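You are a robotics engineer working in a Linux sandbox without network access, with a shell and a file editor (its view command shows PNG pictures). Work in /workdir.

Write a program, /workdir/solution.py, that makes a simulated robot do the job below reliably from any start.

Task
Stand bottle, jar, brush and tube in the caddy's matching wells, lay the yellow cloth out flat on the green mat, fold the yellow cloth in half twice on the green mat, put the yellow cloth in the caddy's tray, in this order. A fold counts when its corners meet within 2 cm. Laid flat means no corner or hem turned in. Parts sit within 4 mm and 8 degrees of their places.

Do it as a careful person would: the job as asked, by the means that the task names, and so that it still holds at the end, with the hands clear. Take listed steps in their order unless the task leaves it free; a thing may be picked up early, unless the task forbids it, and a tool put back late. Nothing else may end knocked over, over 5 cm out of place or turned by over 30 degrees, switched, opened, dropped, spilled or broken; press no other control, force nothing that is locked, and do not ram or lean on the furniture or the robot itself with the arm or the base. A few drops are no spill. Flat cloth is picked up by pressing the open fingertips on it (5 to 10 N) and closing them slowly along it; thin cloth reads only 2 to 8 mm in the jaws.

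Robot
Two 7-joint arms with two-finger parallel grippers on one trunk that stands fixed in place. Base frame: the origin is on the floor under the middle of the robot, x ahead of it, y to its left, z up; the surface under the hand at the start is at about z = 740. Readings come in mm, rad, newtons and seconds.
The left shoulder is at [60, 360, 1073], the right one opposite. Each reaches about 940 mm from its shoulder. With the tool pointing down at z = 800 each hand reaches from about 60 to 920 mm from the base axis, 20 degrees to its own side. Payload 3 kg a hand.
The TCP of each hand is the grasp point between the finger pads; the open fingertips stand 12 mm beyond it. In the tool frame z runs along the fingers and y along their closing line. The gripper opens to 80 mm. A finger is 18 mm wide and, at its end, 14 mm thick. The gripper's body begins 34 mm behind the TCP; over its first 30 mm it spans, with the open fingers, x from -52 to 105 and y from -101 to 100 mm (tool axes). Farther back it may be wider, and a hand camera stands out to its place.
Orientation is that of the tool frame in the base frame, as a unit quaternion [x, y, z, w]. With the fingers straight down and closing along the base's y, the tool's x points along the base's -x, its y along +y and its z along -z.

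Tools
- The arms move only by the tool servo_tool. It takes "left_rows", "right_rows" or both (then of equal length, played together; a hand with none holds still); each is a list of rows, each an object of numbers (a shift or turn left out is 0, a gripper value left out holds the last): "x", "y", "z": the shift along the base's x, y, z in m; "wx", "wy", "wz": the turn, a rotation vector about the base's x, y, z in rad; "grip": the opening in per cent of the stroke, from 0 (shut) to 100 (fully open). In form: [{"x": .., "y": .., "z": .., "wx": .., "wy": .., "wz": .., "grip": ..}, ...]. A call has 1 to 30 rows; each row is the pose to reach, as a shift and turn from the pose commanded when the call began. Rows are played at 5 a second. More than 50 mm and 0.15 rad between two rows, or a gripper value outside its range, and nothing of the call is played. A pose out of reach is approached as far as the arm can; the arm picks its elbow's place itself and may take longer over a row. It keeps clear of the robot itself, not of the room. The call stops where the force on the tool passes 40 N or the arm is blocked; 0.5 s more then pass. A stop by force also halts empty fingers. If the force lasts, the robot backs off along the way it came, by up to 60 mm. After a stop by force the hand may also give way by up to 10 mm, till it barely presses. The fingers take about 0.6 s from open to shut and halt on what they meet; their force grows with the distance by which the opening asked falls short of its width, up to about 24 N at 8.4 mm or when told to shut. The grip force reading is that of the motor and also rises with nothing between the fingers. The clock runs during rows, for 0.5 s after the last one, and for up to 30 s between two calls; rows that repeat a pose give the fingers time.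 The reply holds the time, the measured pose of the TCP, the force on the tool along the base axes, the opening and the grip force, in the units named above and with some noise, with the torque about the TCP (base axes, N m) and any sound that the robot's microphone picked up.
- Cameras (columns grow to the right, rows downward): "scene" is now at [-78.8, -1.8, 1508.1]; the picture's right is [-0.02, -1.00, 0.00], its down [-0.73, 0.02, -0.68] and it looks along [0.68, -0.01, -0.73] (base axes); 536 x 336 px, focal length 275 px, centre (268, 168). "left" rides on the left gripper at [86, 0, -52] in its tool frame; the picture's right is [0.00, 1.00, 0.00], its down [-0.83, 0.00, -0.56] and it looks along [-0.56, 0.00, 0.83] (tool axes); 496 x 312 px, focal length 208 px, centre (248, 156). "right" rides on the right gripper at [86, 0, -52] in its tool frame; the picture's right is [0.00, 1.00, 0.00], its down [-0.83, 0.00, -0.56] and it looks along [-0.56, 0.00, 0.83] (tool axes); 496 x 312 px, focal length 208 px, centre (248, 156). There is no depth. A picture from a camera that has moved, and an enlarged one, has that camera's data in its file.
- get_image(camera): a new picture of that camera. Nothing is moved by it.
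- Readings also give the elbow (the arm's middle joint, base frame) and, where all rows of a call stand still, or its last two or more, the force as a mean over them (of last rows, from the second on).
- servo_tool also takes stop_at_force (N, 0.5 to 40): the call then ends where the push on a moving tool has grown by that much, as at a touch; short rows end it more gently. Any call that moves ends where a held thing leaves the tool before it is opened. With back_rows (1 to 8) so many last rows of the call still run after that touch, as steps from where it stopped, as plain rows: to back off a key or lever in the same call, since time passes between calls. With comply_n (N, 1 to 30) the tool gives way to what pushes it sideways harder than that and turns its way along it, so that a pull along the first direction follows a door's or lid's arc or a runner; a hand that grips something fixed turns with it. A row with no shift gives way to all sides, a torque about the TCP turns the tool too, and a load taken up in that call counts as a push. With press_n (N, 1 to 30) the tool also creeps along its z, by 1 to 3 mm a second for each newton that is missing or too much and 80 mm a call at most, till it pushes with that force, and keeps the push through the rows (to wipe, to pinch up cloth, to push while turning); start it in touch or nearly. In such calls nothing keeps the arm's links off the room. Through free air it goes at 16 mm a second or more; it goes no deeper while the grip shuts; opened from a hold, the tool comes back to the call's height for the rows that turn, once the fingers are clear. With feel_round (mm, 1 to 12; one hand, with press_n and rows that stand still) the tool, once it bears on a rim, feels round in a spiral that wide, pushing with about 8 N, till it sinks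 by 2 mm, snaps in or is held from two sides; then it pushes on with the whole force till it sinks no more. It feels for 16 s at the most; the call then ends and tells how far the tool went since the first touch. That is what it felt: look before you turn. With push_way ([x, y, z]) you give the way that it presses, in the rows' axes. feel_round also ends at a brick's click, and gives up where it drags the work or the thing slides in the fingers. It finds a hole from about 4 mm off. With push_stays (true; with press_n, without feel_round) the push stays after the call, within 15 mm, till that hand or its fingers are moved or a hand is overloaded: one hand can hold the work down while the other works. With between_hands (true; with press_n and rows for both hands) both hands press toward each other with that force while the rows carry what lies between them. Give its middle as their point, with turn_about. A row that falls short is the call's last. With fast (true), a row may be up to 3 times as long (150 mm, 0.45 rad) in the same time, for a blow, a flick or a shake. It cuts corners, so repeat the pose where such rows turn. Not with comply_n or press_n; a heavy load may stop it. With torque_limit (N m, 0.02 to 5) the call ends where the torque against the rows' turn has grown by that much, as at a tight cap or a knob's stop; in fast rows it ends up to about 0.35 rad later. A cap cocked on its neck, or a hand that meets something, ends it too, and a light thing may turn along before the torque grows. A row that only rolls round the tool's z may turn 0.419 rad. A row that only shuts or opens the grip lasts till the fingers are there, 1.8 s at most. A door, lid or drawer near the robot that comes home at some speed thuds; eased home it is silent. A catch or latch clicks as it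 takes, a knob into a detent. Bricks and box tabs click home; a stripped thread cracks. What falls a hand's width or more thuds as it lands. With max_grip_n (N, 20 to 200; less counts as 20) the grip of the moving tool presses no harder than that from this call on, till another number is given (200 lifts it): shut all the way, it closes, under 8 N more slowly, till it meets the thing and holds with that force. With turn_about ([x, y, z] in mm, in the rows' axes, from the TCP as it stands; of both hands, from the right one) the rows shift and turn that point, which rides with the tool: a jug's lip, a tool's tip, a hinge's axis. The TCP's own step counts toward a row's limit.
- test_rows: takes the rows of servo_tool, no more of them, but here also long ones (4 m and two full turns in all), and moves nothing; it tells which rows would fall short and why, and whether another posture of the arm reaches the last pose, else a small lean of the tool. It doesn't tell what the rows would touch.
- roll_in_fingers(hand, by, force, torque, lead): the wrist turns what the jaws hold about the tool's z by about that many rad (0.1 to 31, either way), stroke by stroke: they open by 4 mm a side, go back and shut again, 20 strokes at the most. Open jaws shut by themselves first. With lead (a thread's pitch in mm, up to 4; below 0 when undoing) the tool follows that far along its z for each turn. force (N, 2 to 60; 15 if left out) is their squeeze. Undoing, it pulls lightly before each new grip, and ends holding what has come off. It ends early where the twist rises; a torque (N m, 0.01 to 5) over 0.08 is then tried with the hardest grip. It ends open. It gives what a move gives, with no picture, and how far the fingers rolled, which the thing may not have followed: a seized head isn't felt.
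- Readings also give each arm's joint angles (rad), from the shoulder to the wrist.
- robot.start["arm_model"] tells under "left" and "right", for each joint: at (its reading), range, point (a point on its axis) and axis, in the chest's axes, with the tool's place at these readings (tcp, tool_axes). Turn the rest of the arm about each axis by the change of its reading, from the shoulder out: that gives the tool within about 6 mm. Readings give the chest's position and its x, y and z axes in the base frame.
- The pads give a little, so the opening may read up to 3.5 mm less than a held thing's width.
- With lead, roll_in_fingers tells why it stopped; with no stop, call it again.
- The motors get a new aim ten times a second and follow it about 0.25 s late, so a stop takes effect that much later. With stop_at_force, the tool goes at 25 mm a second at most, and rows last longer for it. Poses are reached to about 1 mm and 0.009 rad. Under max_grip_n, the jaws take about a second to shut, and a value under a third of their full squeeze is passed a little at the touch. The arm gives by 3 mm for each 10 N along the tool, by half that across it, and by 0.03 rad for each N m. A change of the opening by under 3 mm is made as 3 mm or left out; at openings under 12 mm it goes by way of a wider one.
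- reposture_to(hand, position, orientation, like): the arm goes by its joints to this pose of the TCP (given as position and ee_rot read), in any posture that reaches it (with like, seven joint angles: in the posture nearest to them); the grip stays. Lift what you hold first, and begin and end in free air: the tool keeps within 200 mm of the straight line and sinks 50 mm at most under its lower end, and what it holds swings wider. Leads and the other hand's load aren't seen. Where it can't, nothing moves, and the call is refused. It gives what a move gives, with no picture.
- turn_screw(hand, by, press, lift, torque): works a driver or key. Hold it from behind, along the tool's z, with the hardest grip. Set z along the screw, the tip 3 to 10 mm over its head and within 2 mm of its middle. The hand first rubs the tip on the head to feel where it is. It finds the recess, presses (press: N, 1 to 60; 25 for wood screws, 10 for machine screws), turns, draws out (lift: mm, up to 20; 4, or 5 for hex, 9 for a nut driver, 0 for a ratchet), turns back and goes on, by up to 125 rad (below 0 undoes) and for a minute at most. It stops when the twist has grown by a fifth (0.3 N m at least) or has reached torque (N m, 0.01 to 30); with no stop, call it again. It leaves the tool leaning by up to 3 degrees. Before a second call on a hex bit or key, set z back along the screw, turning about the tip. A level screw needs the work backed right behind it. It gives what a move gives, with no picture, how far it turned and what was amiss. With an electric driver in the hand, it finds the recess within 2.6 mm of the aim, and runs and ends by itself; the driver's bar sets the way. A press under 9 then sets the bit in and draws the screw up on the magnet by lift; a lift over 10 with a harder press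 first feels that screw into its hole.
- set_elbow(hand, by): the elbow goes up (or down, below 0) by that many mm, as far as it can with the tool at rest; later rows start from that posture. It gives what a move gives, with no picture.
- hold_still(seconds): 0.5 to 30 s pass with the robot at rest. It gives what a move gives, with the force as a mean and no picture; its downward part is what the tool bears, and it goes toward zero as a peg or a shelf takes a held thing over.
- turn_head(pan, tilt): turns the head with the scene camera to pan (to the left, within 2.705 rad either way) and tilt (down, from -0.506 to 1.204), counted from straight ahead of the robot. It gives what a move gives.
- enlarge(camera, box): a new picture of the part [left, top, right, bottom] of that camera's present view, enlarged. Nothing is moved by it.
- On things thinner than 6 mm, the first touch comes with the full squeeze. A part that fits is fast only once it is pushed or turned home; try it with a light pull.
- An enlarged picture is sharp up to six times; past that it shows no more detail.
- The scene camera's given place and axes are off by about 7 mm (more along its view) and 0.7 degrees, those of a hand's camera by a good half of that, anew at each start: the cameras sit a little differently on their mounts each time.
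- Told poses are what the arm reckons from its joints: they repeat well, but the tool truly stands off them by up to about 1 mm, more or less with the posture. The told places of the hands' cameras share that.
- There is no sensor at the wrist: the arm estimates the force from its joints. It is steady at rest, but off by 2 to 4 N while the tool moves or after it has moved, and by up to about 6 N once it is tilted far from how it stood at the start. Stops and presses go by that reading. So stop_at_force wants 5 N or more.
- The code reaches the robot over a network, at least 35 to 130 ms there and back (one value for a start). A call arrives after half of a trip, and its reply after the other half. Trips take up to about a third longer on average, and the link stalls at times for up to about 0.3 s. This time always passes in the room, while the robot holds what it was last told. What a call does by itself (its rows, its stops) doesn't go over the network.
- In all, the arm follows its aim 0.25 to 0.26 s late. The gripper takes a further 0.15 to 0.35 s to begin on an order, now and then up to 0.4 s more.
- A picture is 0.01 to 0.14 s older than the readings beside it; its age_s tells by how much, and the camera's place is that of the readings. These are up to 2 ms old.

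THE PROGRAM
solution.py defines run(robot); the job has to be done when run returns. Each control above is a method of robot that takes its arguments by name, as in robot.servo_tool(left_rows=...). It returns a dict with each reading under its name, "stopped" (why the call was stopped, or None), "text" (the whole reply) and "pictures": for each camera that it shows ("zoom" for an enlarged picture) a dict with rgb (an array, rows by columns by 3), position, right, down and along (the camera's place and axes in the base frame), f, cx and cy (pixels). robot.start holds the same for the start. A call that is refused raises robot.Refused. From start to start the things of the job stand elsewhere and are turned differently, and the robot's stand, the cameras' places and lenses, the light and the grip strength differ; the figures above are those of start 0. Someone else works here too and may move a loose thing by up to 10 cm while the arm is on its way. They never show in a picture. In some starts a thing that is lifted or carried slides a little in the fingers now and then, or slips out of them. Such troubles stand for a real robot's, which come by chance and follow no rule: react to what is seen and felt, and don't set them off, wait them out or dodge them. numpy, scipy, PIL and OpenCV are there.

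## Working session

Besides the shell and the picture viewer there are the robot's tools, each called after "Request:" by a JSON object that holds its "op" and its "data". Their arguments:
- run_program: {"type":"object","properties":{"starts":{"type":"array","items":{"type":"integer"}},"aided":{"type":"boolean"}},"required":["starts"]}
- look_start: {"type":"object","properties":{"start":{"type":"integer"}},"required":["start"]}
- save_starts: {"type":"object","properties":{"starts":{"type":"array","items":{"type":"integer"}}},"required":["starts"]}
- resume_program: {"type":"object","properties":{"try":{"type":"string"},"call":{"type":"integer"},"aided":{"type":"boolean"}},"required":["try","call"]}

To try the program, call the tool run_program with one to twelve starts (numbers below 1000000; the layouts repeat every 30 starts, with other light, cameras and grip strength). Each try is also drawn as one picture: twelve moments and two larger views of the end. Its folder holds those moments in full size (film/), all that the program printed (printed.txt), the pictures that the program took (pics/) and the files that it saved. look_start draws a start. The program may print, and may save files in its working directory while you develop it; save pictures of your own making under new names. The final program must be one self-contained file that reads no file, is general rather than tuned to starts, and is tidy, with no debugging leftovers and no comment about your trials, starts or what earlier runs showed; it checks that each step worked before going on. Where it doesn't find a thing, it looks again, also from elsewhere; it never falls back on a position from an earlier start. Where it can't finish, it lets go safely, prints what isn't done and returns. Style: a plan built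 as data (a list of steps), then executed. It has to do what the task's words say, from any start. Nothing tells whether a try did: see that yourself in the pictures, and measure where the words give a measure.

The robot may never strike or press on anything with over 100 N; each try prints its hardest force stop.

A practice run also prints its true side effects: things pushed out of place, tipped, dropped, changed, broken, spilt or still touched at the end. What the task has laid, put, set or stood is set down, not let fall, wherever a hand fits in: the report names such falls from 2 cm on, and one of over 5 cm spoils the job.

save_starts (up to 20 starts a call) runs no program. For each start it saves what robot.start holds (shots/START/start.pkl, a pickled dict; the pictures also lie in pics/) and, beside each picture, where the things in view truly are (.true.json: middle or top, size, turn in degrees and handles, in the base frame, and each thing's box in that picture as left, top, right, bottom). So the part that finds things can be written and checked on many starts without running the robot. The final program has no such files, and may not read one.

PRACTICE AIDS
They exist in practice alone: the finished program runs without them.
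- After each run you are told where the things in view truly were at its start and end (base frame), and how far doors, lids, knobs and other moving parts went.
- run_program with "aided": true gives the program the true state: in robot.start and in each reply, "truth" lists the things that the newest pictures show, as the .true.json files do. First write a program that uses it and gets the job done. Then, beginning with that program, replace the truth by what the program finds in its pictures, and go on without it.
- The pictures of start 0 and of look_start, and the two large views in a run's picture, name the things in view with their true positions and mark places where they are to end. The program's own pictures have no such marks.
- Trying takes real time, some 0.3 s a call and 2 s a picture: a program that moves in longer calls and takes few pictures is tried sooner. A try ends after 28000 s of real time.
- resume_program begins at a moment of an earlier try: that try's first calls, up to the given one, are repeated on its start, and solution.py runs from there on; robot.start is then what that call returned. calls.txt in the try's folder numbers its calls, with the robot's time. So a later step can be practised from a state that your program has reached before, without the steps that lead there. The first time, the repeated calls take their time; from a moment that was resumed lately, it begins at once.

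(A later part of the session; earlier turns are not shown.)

```bash
cd /workdir && cat src/20_see.py; cat dev/dbg.py dev/x_cloth.py dev/build.sh dev/mock.py dev/mock_script.py
```

```text
# ---------------------------------------------------------------- the things and how they look

# A tone gives the three figures of View.tones in the shade and in the light, and their spread.
GREEN = (-1.1, -0.55, -0.18), (-0.8, -0.55, -0.18), (0.75, 0.17, 0.15)
SLATE = (-0.55, -0.06, 0.08), (-0.35, -0.06, 0.08), (0.2, 0.04, 0.04)
BLUE = (-1.4, -0.3, 0.36), (-0.6, -0.44, 0.52), (0.45, 0.09, 0.09)
MILKY = (-0.9, -0.015, 0.0), (0.15, -0.01, 0.03), (0.25, 0.03, 0.03)
AMBER = (-1.6, 0.22, -0.18), (-0.85, 0.39, -0.7), (0.35, 0.06, 0.09)
CHARCOAL = (-1.9, 0.0, 0.05), (-1.0, -0.03, 0.07), (0.25, 0.045, 0.045)
RED = (-1.5, 0.85, 0.04), (-0.7, 1.0, -0.05), (0.4, 0.22, 0.1)
BRISTLE = (-2.0, 0.16, -0.17), (-1.0, 0.17, -0.18), (0.3, 0.06, 0.07)
PALE_BLUE = (-1.0, -0.28, 0.17), (0.05, -0.22, 0.15), (0.3, 0.06, 0.04)
WHITE = (-0.5, -0.03, 0.04), (0.25, -0.01, 0.03), (0.2, 0.03, 0.03)

FLOOR, RIM = 4.0, 22.0
TRAY_HALF = 108.5
CADDY_MIDDLE, CADDY_HALF = (0.0, 35.0), (110.0, 145.0)
LEAST_SCORE, GOOD_SCORE = 0.045, 0.17
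ROUND = np.linspace(0, 2 * np.pi, 48, endpoint=False)


@dataclass(frozen=True)
class Item:
    """A round thing. Heights count from its foot; its well is given in the tray's frame."""
    name: str
    parts: tuple        # (lower height, upper height, radius, tone), the most telling part first
    grip_height: float
    side_grips: tuple   # the heights at which it can be gripped while it lies
    sway: float         # let go with this tilt, it settles upright
    well: tuple
    well_radius: float
    well_score: float   # what its top scores at least when it stands in its well

    @property
    def height(self):
        return max(part[1] for part in self.parts)

    @property
    def radius(self):
        return max(part[2] for part in self.parts)

    @property
    def top(self):
        """The item with its highest part alone."""
        return replace(self, parts=(max(self.parts, key=lambda part: part[1]),))


BOTTLE = Item("bottle", ((73, 88, 10.3, BLUE), (0, 64, 18.0, MILKY)),
              62, (54, 42, 28), 0.14, (-83.0, 145.0), 21.6, 0.36)
JAR = Item("jar", ((0, 33, 21.5, AMBER), (33, 43, 22.0, CHARCOAL)),
           40, (32, 24, 16), 0.42, (-19.2, 145.0), 25.7, 0.45)
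BRUSH = Item("brush", ((0, 43, 13.8, RED), (52, 78, 12.0, BRISTLE)),
             44, (35, 24, 14), 0.14, (41.6, 145.0), 17.7, 0.42)
TUBE = Item("tube", ((0, 23, 10.7, PALE_BLUE), (23, 57, 10.7, PALE_BLUE), (57, 69, 11.0, WHITE)),
            66, (57, 46, 32, 18), 0.05, (90.6, 145.0), 14.3, 0.28)
ITEMS = (BOTTLE, JAR, BRUSH, TUBE)


def circle(centre, radius):
    return np.asarray(centre, float) + radius * np.stack([np.cos(ROUND), np.sin(ROUND), 0 * ROUND], -1)[:, :len(centre)]


@dataclass
class Body:
    """An item where it stands or lies, and how well the pictures bear that out."""
    item: Item
    foot: np.ndarray
    axis: np.ndarray
    score: float = 1.0

    def at(self, height):
        return self.foot + height * self.axis

    @property
    def middle(self):
        return self.at(self.item.height / 2)

    @property
    def tilt(self):
        return float(np.arccos(np.clip(self.axis[2], -1, 1)))

    @property
    def stands(self):
        """Whether it stands upright on the table or the caddy's floor."""
        return self.tilt < 0.01 and self.foot[2] < TABLE + (FLOOR + RIM) / 2

    @cached_property
    def outline(self):
        turn = Rotation.from_rotvec(self.tilt * np.cross(UP, towards(heading(self.axis))))
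        return self.foot + turn.apply(np.vstack([circle(height * UP, radius)[::3]
                                                 for *ends, radius, _ in self.item.parts for height in ends]))

    @property
    def bottom(self):
        return self.outline[:, 2].min() - TABLE

    def distance(self, points):
        along = (points - self.foot) @ self.axis
        aside = np.linalg.norm(np.cross(points - self.foot, self.axis), axis=-1)
        return min(np.max([aside - radius, -along, along - min(high + 9, self.item.height)], 0).min()
                   for _, high, radius, _ in self.item.parts)

    def carried(self, start, end):
        """Where it gets to in a hand that goes from one pose to the other."""
        turn = rotation(end) * rotation(start).inv()
        return Body(self.item, end[:3] + turn.apply(self.foot - start[:3]), turn.apply(self.axis))


def best_cell(score):
    """The column and row of the highest score, and that score."""
    row, column = np.unravel_index(np.argmax(score), score.shape)
    return (column, row), float(score[row, column])


def find_mat(view):
    """The frame of the mat, with u along its length to the robot's right, and its half length and width."""
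    grid = Grid(Frame(np.array([700.0, 0.0]), 0.0), 800, 2.0)
    green = ndimage.binary_opening(view.sample(view.likeness(GREEN), grid.points(0)) > 0.1, np.ones((3, 3)))
    patch = largest_patch(ndimage.binary_closing(green, np.ones((5, 5))))
    if patch.sum() * grid.cell ** 2 < 1e5:
        raise Setback("the green mat is not in sight")
    middle, size, degrees = cv2.minAreaRect(np.argwhere(patch)[:, ::-1].astype(np.float32))
    angle = np.radians(degrees) + (np.pi / 2 if size[1] > size[0] else 0)
    return Frame(grid.place(middle), angle % np.pi - np.pi), np.sort(size)[::-1] * grid.cell / 2


def spot_caddy(view, near):
    """Roughly where the caddy's grey floor shows."""
    grid = Grid(Frame(near, 0.0), 750, 5.0)
    cell, _ = best_cell(cv2.blur(view.sample(view.likeness(SLATE), grid.points(FLOOR)), (35, 35)))
    return grid.place(cell)


def rim_lines(view, grid):
    """Thin light lines at the height of the caddy's rims."""
    points = grid.points(RIM)
    light = view.sample(np.ascontiguousarray(view.tones[..., 0]), points)
    lines = cv2.GaussianBlur(light, (0, 0), 0.6 / grid.cell) - cv2.GaussianBlur(light, (0, 0), 2.5 / grid.cell)
    return np.tanh(lines / 0.12) * ndimage.binary_erosion(view.shows(points), iterations=int(3 / grid.cell))


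def caddy_rims():
    side = np.linspace(-TRAY_HALF, TRAY_HALF, 48)
    edges = [np.c_[side, np.full(48, sign * TRAY_HALF)] for sign in (-1, 1)]
    return np.vstack(edges + [edge[:, ::-1] for edge in edges] + [circle(i.well, i.well_radius) for i in ITEMS])


def turned(points, angle):
    return points @ np.array([[np.cos(angle), np.sin(angle)], [-np.sin(angle), np.cos(angle)]])


def line_strength(lines, grid, points):
    cells = (points - grid.steps[0]) / grid.cell
    return ndimage.map_coordinates(lines, [cells[:, 1], cells[:, 0]], order=1).mean()


def climb(score, start, steps):
    simplex = np.vstack([start, start + np.diag(steps)])
    result = optimize.minimize(lambda x: -score(x), start, method="Nelder-Mead",
                               options={"initial_simplex": simplex, "xatol": 0.002, "fatol": 1e-4})
    return result.x, -result.fun


def find_caddy(view, near):
    """The frame of the caddy's tray, with v towards the wells."""
    grid, rims = Grid(Frame(near, 0.0), 400, 1.0), caddy_rims()
    lines = rim_lines(view, grid)
    broad = cv2.resize(cv2.GaussianBlur(np.maximum(lines, 0), (0, 0), 1.5), (267, 267), interpolation=cv2.INTER_AREA)
    broad -= cv2.GaussianBlur(broad, (0, 0), 3)
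    guesses = []
    for angle in np.radians(np.arange(0, 360, 1.5)):
        kernel = np.zeros((141, 141), np.float32)
        cells = np.round(turned(rims, angle) / 3 + 70).astype(int)
        np.add.at(kernel, (cells[:, 1], cells[:, 0]), 1.0)
        cell, score = best_cell(cv2.filter2D(broad, -1, kernel, borderType=cv2.BORDER_CONSTANT))
        guesses.append((score, 3.0 * cell[0] - 399, 3.0 * cell[1] - 399, angle))
    fits = [climb(lambda x: line_strength(lines, grid, turned(rims, x[2]) + x[:2]), np.array(guess[1:]), [1.5, 1.5, 0.01])
            for guess in sorted(guesses)[-6:]]
    (u, v, angle), strength = max(fits, key=lambda fit: fit[1])
    log("caddy", u, v, angle, strength)  #D
    if strength < 0.17:
        raise Setback("the caddy is not in sight")
    return Frame(grid.frame.at(u, v), wrapped(angle))


def find_well(view, item, caddy, bodies):
    """The middle of the item's well, from the rims around it that the bodies leave in sight."""
    for body in bodies:
        view.hide(body.outline)
    grid = Grid(Frame(caddy.at(*item.well), caddy.angle), 130, 0.5)
    lines = rim_lines(view, grid)
    rims = caddy_rims() - item.well
    rims = rims[np.linalg.norm(rims, axis=1) < 105]
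    shown = view.shows(grid.frame.at(*rims.T[:, None], RIM)).mean()
    start = max((np.array([u, v, 0.0]) for u in range(-8, 9) for v in range(-8, 9)),
                key=lambda x: line_strength(lines, grid, rims + x[:2]))
    fit, strength = climb(lambda x: line_strength(lines, grid, turned(rims, x[2]) + x[:2]), start, [0.5, 0.5, 0.01])
    log("well", item.name, fit, strength, shown)  #D
    if strength < 0.42 * shown:
        raise Setback(f"the well of the {item.name} is not where it was")
    return grid.frame.at(*fit[:2], FLOOR)


class Finder:
    """Finds an item in pictures by its tones and edges. A guess is the item's middle followed by its axis."""

    def __init__(self, item, views):
        self.item, self.views = item, views
        self.fits = [[np.minimum(1.5 * view.likeness(tone), 1) * (1 - view.hidden) for *_, tone in item.parts]
                     for view in views]
        self.faces, edges = [], []
        ring = circle(np.zeros(3), 1.0)
        for low, high, radius, _ in item.parts:
            face = [(radius * way + h * UP, way) for way in ring[[-8, -4, 0, 4, 8]] for h in np.linspace(low + 2, high - 2, 5)]
            edges += [(radius * way + h * UP, way, 0 * UP) for way in ring[12::24] for h in np.arange(low + 2, high, 6)]
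            for end, outward in ((0, -UP), (item.height, UP)):
                if end in (low, high):
                    face += [(share * radius * way + end * UP, outward * 2 * radius / (high - low))
                             for way in ring[::6] for share in (0.45, 0.85)]
                    edges += [(radius * way + end * UP, way, outward) for way in ring[::3]]
            self.faces.append(np.swapaxes(face, 0, 1))
        self.edges = np.swapaxes(edges, 0, 1)

    def anywhere(self, near, half):
        """The item as it stands or lies about that place."""
        rng = np.random.default_rng(0)
        low, high, *_ = self.item.parts[0]
        peaks, axes = self._peaks(near, half), unit(rng.normal(size=(6000, 3)))
        middles = (rng.choice(peaks, len(axes), p=[0.6, 0.25, 0.15]) + axes * (self.item.height - low - high) / 2
                   + rng.normal(size=axes.shape) * self.item.radius / 2.5)
        free = self._improve(np.c_[middles, axes], [5, 5, 5, 0.25, 0.25, 0.25])
        guesses = [self._upright_guesses(near, 160), self._upright_guesses(peaks[0], 30), np.r_[free.middle, UP]]
        upright = self._improve(np.vstack(guesses), [4, 4, 4, 0, 0, 0])
        log(" found", self.item.name, free.middle, round(np.degrees(free.tilt)), round(np.degrees(heading(free.axis))), free.score, "up", upright.foot, upright.score / free.score, true(self.item.name))  #D
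        return upright if upright.score > 0.88 * free.score else free

    def standing(self, foot):
        """The item, to a millimetre, by its edges alone, if it stands within a centimetre of that foot."""
        grid = Grid(Frame(foot, 0.0), 10, 0.4)
        middles = grid.points(foot[2] - TABLE + self.item.height / 2).reshape(-1, 3)
        contrast = self._shares(np.c_[middles, np.tile(UP, (len(middles), 1))])[-1]
        cell, _ = best_cell(ndimage.gaussian_filter(contrast.reshape(len(grid.steps), -1), 1.5))
        body = Body(self.item, grid.place(cell, foot[2] - TABLE), UP)
        log(" stands", self.item.name, body.middle, self._scores(np.r_[body.middle, UP][None])[0], true(self.item.name))  #D
        return replace(body, score=self._scores(np.r_[body.middle, UP][None])[0])

    def fills(self, well):
        """Whether the item shows upright in that well."""
        log(" fills", self.item.name, self._scores(self._upright_guesses(well, 5, 1.0)).max(), true(self.item.name))  #D
        return self._scores(self._upright_guesses(well, 5, 1.0)).max() > self.item.well_score

    def _upright_guesses(self, near, half, cell=5.0):
        middles = Grid(Frame(near, 0.0), half, cell).points(FLOOR + self.item.height / 2).reshape(-1, 3)
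        return np.c_[middles, np.tile(UP, (len(middles), 1))]

    def _peaks(self, near, half):
        """The three places in the room where all pictures show most of the first part's tone."""
        grid, heights = Grid(Frame(near, 0.0), half, 4.0), np.arange(8, 112, 6)
        room = np.array([cv2.GaussianBlur(sum(view.sample(fits[0], grid.points(height))
                                              for view, fits in zip(self.views, self.fits)), (0, 0), self.item.parts[0][2] / 8)
                         for height in heights])
        peaks = np.argwhere(room == ndimage.maximum_filter(room, 9))
        peaks = peaks[np.argsort(-room[tuple(peaks.T)])[:3]]
        return grid.place(peaks[:, :0:-1], heights[peaks[:, 0]])

    def _improve(self, guesses, spread):
        """Varies the best guesses less and less; gives the body of the very best one."""
        rng = np.random.default_rng(0)
        for share in 0.75 ** np.arange(10):
            best = guesses[np.argsort(-self._scores(guesses))[:24]]
            guesses = np.vstack([best, np.repeat(best, 20, 0) + share * rng.normal(0, spread, (20 * len(best), 6))])
            guesses[:, 3:] = unit(guesses[:, 3:])
        scores = self._scores(guesses)
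        middle, axis = guesses[np.argmax(scores)].reshape(2, 3)
        return Body(self.item, middle - self.item.height / 2 * axis, axis, scores.max())

    def _scores(self, guesses):
        middles, axes = guesses[:, :3], guesses[:, 3:]
        telling, *others, edges = self._shares(guesses)
        bottoms = (middles[:, 2] - TABLE - np.abs(axes[:, 2]) * self.item.height / 2
                   - np.hypot(axes[:, 0], axes[:, 1]) * self.item.radius)
        resting = np.exp(-np.abs(bottoms - np.clip(bottoms, -6, RIM + 4)) / 20)
        return (telling + 0.2) ** 0.7 * np.prod(np.add(others, 0.2), 0) ** 0.5 * edges ** 1.5 * resting

    def _shares(self, guesses):
        sums = sum(self._evidence(view, fits, guesses[:, :3], guesses[:, 3:]) for view, fits in zip(self.views, self.fits))
        return sums[:, 0] / (sums[:, 1] + 1e-6)

    def _evidence(self, view, fits, middles, axes):
        """For each part's tone and for the edges: what speaks for each guess in one picture, and how much could."""
        feet, eye = (middles - self.item.height / 2 * axes)[:, None], unit(view.position - middles)
        side = unit(np.cross(axes, eye))
        frames = np.stack([np.cross(side, axes), side, axes], 1)
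        facing = (frames @ eye[..., None])[..., 0]
        evidence = []
        for (points, normals), fit in zip(self.faces, fits):
            weights, points = np.maximum(facing @ normals.T, 0), feet + points @ frames
            evidence.append((weights * view.sample(fit, points), weights * (0.3 + 0.7 * view.shows(points))))
        points, sideways, endways = self.edges
        weights, points = (facing @ sideways.T) * (facing @ endways.T) <= 0, feet + points @ frames
        step = max(1.0, 1.3 * np.linalg.norm(view.position - middles[0]) / view.focal) * unit(sideways + endways) @ frames
        change = (view.sample(view.tones, points + step) - view.sample(view.tones, points - step)) * [1, 2, 2]
        contrast, shown = np.minimum(np.linalg.norm(change, axis=-1), 1) ** 0.5, view.shows(points)
        evidence.append((weights * shown * contrast, weights * (0.3 + 0.7 * shown)))
        return np.array([np.sum(pair, -1) for pair in evidence])


import pickle, os, sys
LOG=open('log.txt','w'); SHOTS=[]; DBG={'truth':None,'n':0}
def log(*a): print(*[np.round(x,1).tolist() if isinstance(x,np.ndarray) else round(float(x),2) if isinstance(x,(float,np.floating)) else x for x in a],file=LOG,flush=True)
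CALLS=open('trace.txt','w')
def trace(arms,rows,options):
    R=arms.readings
    print(R['time'],len(next(iter(rows.values()))),options or '',*[f"{h[0]} {R[h+'_position']} F{R[h+'_wrist_force']} w{R[h+'_gripper_width']} g{R[h+'_grip_force']}" for h in rows],R['stopped'] or '',file=CALLS,flush=True)
    if R['stopped']: log('STOP',R['time'],R['stopped'][:90])
    elif 'short' in R['text']: log('TEXT',R['time'],[l for l in R['text'].splitlines() if 'short' in l][0][:250])
def keep(arms,camera,view):
    DBG['n']+=1; os.makedirs('views',exist_ok=True)
    pickle.dump(dict(rgb=view.rgb.astype(np.uint8),hidden=view.hidden>0,position=view.position,right=view.axes[0],down=view.axes[1],along=view.axes[2],f=view.focal,cx=view.centre[0],cy=view.centre[1],white=view.white,cam=camera,truth=DBG['truth'],
        state={k:v for k,v in arms.readings.items() if k not in('pictures','text','arm_model')}),open('views/%03d.pkl'%DBG['n'],'wb'))
class Spy:
    def __init__(s,r): s._r=r; s.start=r.start; s.Refused=r.Refused; DBG['truth']=r.start.get('truth')
    def __getattr__(s,k):
        f=getattr(s._r,k)
        def g(**a):
            rep=f(**a)
            if k in('get_image','enlarge'): DBG['truth']=rep.get('truth')
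            return rep
        return g
def true(name):
    t=_true(name)
    return t if t is None or 'cloth' in name or 'tray' in name else {k:t[k] for k in('centre','tilt','yaw')}
def _true(name):
    for t in DBG['truth'] or []:
        if name in t['name']: return t
def true_cloth(mat,tag=''):
    t=true('yellow cloth')
    if t: c=np.array(t['own_corners']); log('  TRUE',tag,'#%d'%DBG['n'],np.c_[mat.local(c),c[:,2]-740].round().astype(int).tolist(),t['lies_open'],t['top_z']-740); return c
def save(name,im): cv2.imwrite(name+'.png',np.clip(im,0,255).astype(np.uint8)[...,::-1] if im.ndim==3 else np.clip(im,0,255).astype(np.uint8))
import traceback
def meet(tc):
    d=np.linalg.norm(tc[:,None]-tc[None],axis=2); return np.sort([d[i,j] for i in range(4) for j in range(i)]).round()
def shape(f):
    m=f.bench.mat; t=true('yellow cloth'); tc=np.array(t['own_corners']) if t else None
    try: c=f.cloth.quadrilateral()
    except Setback: log(' shape none',round(f.cloth.area/100)); return
    c=np.roll(c,-np.argmin(c@(m.u+m.v)),0)
    off=np.linalg.norm(c[:,None,:2]-tc[None,:,:2],axis=2).min(1) if t else np.zeros(0)
    log(' shape',m.local(c).round(),'sides',np.linalg.norm(c-np.roll(c,-1,0),axis=1).round(),'stray',round(f.cloth.strays(c)),'gaps',f.cloth.gaps(c).round(),'trueoff',off.round(),'meet',meet(tc) if t else [],'area',round(f.cloth.area/100))
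def setback(name,e):
    log('SETBACK',DBG['bench'].arms.readings['time'],name[:22],':',str(e)[:70],[fr.name for fr in traceback.extract_tb(sys.exc_info()[2])][1:4])
def done(name,arms): log('DONE',arms.readings['time'],name)
def prepare(robot):
    DBG['sid']=start_id(robot); globals().update(VARIANT(DBG['sid'])); log('VARIANT',DBG['sid'],VARIANT(DBG['sid'])); return Spy(robot)
def trimmed(plan,bench,folding):
    DBG['bench']=bench
    return [s for s in plan if (ITEMS_TOO or 'well' not in s.name) and (CLOTH_TOO or 'cloth' not in s.name)]
def swing_test(f,samples):
    if not SWING or DBG.get('swung'): return
    DBG['swung']=1; f.arms.follow({h:p[:3] for h,p in samples.items()},fast=True); log('SWING t0',f.arms.readings['time'])
    for k in range(10):
        r=f.arms.robot.get_image(camera='scene'); t=true('yellow cloth')
        if t: c=np.array(t['own_corners']); c=c[np.argsort(c[:,2])[:2]]; log('SWING',r.get('time'),f.bench.mat.local(c)[:,1].round(),(c[:,2]-740).round())
    f.arms.move({h:p[0] for h,p in samples.items()},step=15,gently=True); f.arms.rest(3.0)
SWING=False; ITEMS_TOO=True; CLOTH_TOO=True
def VARIANT(s): return {}
def shake_test(f,lane,span): pass
SKIP=()
def trimmed(plan,bench,folding):
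    DBG['bench']=bench
    for s in plan:
        if any(s.name.startswith(k) if k[-1]!='$' else s.name==k[:-1] for k in SKIP):
            def once(s=s,act=s.act): s.act=act
            s.act=once
    return [s for s in plan if (ITEMS_TOO or 'well' not in s.name) and (CLOTH_TOO or 'cloth' not in s.name)]
FROM=None; TRIES=1
def trimmed(plan,bench,folding):
    DBG['bench']=bench
    if FROM:
        i=[s.name for s in plan].index(FROM); rest=[replace(s,tries=TRIES,builds_on_last=False) for s in plan[i:-1]]
        return [plan[0],plan[5]]+rest
    return [s for s in plan if (ITEMS_TOO or 'well' not in s.name) and (CLOTH_TOO or 'cloth' not in s.name)]
def close_ups(f,hand,k):
    c=f.corners(f.cloth)[k]; f.cameras.look(hand,circle(c,45)); true_cloth(f.bench.mat,'closeup')
LOOPS=0
_trimmed=trimmed
def trimmed(plan,bench,folding):
    p=_trimmed(plan,bench,folding)
    return p+[replace(s) for k in range(LOOPS) for s in plan[5:10]]
ORACLE=(13.5,22)
def oracle(f,stage):
    t=true('yellow cloth'); tc=np.array(t['own_corners']) if t else np.zeros((4,3)); m=meet(tc); n0=DBG['n']
    fr=f.bench.mat if stage<3 else Frame(f.bench.caddy.origin,f.bench.caddy.angle+np.pi/2); hand=RIGHT if stage<3 else LEFT
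    key=tuple(tc.round().ravel())
    if DBG.get('key')!=key:
        DBG['key']=key
        q=f.cloth.quadrilateral(); q=np.roll(q,-np.argmin(q@(fr.u+fr.v)),0)
        for k,su in ((0,-1),(1,1)):
            out=unit(su*fr.u-fr.v)
            with suppress(Setback):
                f.bench.travel({hand:reaching(hand,pose(level(q[k],TABLE+(115 if stage<3 else 140))+(55 if stage<3 else 40)*out,yaw_choices(hand,q[k],heading(-out))[0]))})
                f.cameras.look(hand,circle(q[k]-12*out,42))
        log('CHECK',stage,n0,DBG['n'],m)
    if stage==1 and m[1]>ORACLE[0] or stage==2 and m[-1]>ORACLE[1]: raise Setback('oracle')
TIME_LIMIT=1000; LOOPS=3; ITEMS_TOO=False
#!/bin/bash
# dev/build.sh [extra.py]: dev build (with logging);  dev/build.sh final : clean build
cd /workdir
if [ "$1" = final ]; then cat src/*.py | grep -v '#D$' > solution.py
else cat src/*.py dev/dbg.py dev/ids.py "$@" > solution.py; fi
python -m py_compile solution.py
# smoke test of the motion code with a kinematic stand-in: python dev/mock.py [dx dy]
import sys,os,pickle; os.makedirs('/workdir/tmp/mock',exist_ok=True); os.chdir('/workdir/tmp/mock')
exec(open('/workdir/solution.py').read())
def keep(*a): pass
DBG['sid']=0
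class Fake:
    class Refused(Exception): pass
    def __init__(s):
        s.start=pickle.load(open('/workdir/shots/0/start.pkl','rb')); s.S={k:v for k,v in s.start.items() if k not in('pictures','arm_model')}; s.S.update(stopped=None,text=''); s.poly=None; s.least=1e9; s.taut=240
    def servo_tool(s,left_rows=None,right_rows=None,**o):
        n=0; P={}
        for h,rows in ((LEFT,left_rows),(RIGHT,right_rows)):
            if not rows: continue
            assert 1<=len(rows)<=30 and n in(0,len(rows)); n=len(rows); k=3 if o.get('fast') else 1
            A=np.array([[0]*6]+[[r.get(c,0) for c in('x','y','z','wx','wy','wz')] for r in rows],float)
            assert np.linalg.norm(np.diff(A[:,:3],axis=0),axis=1).max()<=.05*k,'row too long'
            R=Rotation.from_rotvec(A[:,3:]); assert (R[1:]*R[:-1].inv()).magnitude().max()<=.15*k,'row turns too far'
            s.S[h+'_position']=list(np.array(s.S[h+'_position'])+1000*A[-1,:3]); s.S[h+'_ee_rot']=list((R[-1]*Rotation.from_quat(s.S[h+'_ee_rot'])).as_quat())
            if o.get('press_n'): s.S[h+'_position'][2]=754
            g=[r['grip'] for r in rows if 'grip' in r]
            if g: assert 0<=min(g) and max(g)<=100; s.S[h+'_gripper_width']=max(g[-1]*.8,2.2); s.S[h+'_grip_force']=24*(g[-1]==0)
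        if o.get('stop_at_force')==6 and right_rows and abs(right_rows[-1].get('z',0))<1e-6:
            d=np.subtract(s.S['right_position'],s.S['left_position']); s.S['right_position']=list(s.S['left_position']+unit(d)*s.taut); return dict(s.S,stopped='force')
        s.S['time']+=n*.2+.5; return dict(s.S)
    def hold_still(s,seconds): s.S['time']+=seconds; return dict(s.S)
    def pic(s,camera):
        if camera=='scene': p=dict(s.start['pictures']['scene'])
        else:
            R=Rotation.from_quat(s.S[camera+'_ee_rot']); p=dict(position=s.S[camera+'_position']+R.apply([86,0,-52]),right=R.apply([0,1,0]),down=R.apply([-.829,0,-.559]),along=R.apply([-.559,0,.829]),f=208,cx=248,cy=156,rgb=np.zeros((312,496,3)))
        v=View(p,0,np.ones(3)); px=np.stack(np.meshgrid(np.arange(v.rgb.shape[1]),np.arange(v.rgb.shape[0])),-1)+.5; X=v.on_level(px,742)[...,:2]
        im=np.full(v.rgb.shape,200,np.uint8); inside=v.rays(px)[...,2]<0
        for a,b in zip(s.poly,np.roll(s.poly,-1,0)): inside&=(b[0]-a[0])*(X[...,1]-a[1])-(b[1]-a[1])*(X[...,0]-a[0])>0
        im[inside]=(210,170,30); p['rgb']=im; return p
    def get_image(s,camera): return dict(s.S,pictures={camera:s.pic(camera)})
    def enlarge(s,camera,box): return dict(s.S,pictures={'zoom':s.pic(camera)})
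d=np.array([*map(float,sys.argv[1:3])] or [0,0])
r=Fake(); b=Bench(r); b.mat=m=Frame(np.array([827,-191.])+d,-np.pi/4); b.mat_half=np.array([310,185.]); b.caddy=Frame(m.at(-435,-54),m.angle); b.bodies={i:Body(i,b.caddy.at(*i.well,FLOOR),UP) for i in ITEMS}
b.cameras.white={c:np.full(3,200.) for c in('scene',LEFT,RIGHT)}
f=Folding(b)
def rect(u0,u1,v0,v1): r.poly=m.at([u0,u1,u1,u0],[v0,v0,v1,v1])
def tri(tip,d): r.poly=np.array([tip,tip-150*d+140*across(d),tip-150*d-140*across(d)])
_f=Arms.follow
def follow(s,samples,*a,**k):
    P={h:samples[h] if h in samples else [s.pose(h)]*len(next(iter(samples.values()))) for h in HANDS}
    g=min(gap_between({LEFT:l,RIGHT:q}) for l,q in zip(P[LEFT],P[RIGHT])); room=min(b.room(np.vstack(hand_points(p,s.width(h)))) for h in samples for p in samples[h])
    far=[h for h in samples for p in samples[h] if not within_reach(h,p,3) or p[5] not in yaw_choices(h,p,p[5])]
    if g<10 or room<6 or far: print('  !',[x.name for x in __import__('traceback').extract_stack()[1:-1]],'gap',round(g),'room',round(room),far[:1])
    return _f(s,samples,*a,**k)
Arms.follow=follow
def T(n): print(n,round(r.S['time']))
exec(open('/workdir/dev/mock_script.py').read())
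DBG['bench']=b
r.reposture_to=lambda **k: dict(r.S)
b.survey_caddy=lambda:None
ORACLE=(1e9,1e9)
def placed(L): rect(-155-L/2,-155+L/2,-172,-26)
b.park(*HANDS)
rect(-271,21,-148,144); f.survey(); f.fold(LONG_CREASE,0); T('fold1'); placed(292); f.check_half()
try: f.fold(SHORT_CREASE,1)
except Setback as e: print('setback',e)
SHORT_CREASE=replace(SHORT_CREASE,widths=(0,9))
f.check_half(); f.fold(SHORT_CREASE,1); T('fold2'); placed(146); f.check_quarter(); f.put_away(); T('tray'); rect(-508,-362,-127,19); f.check_put_away(); f.survey()
placed(292); f.throws=0; f.last=None; f.survey(); print(f.next_move().__name__)
```

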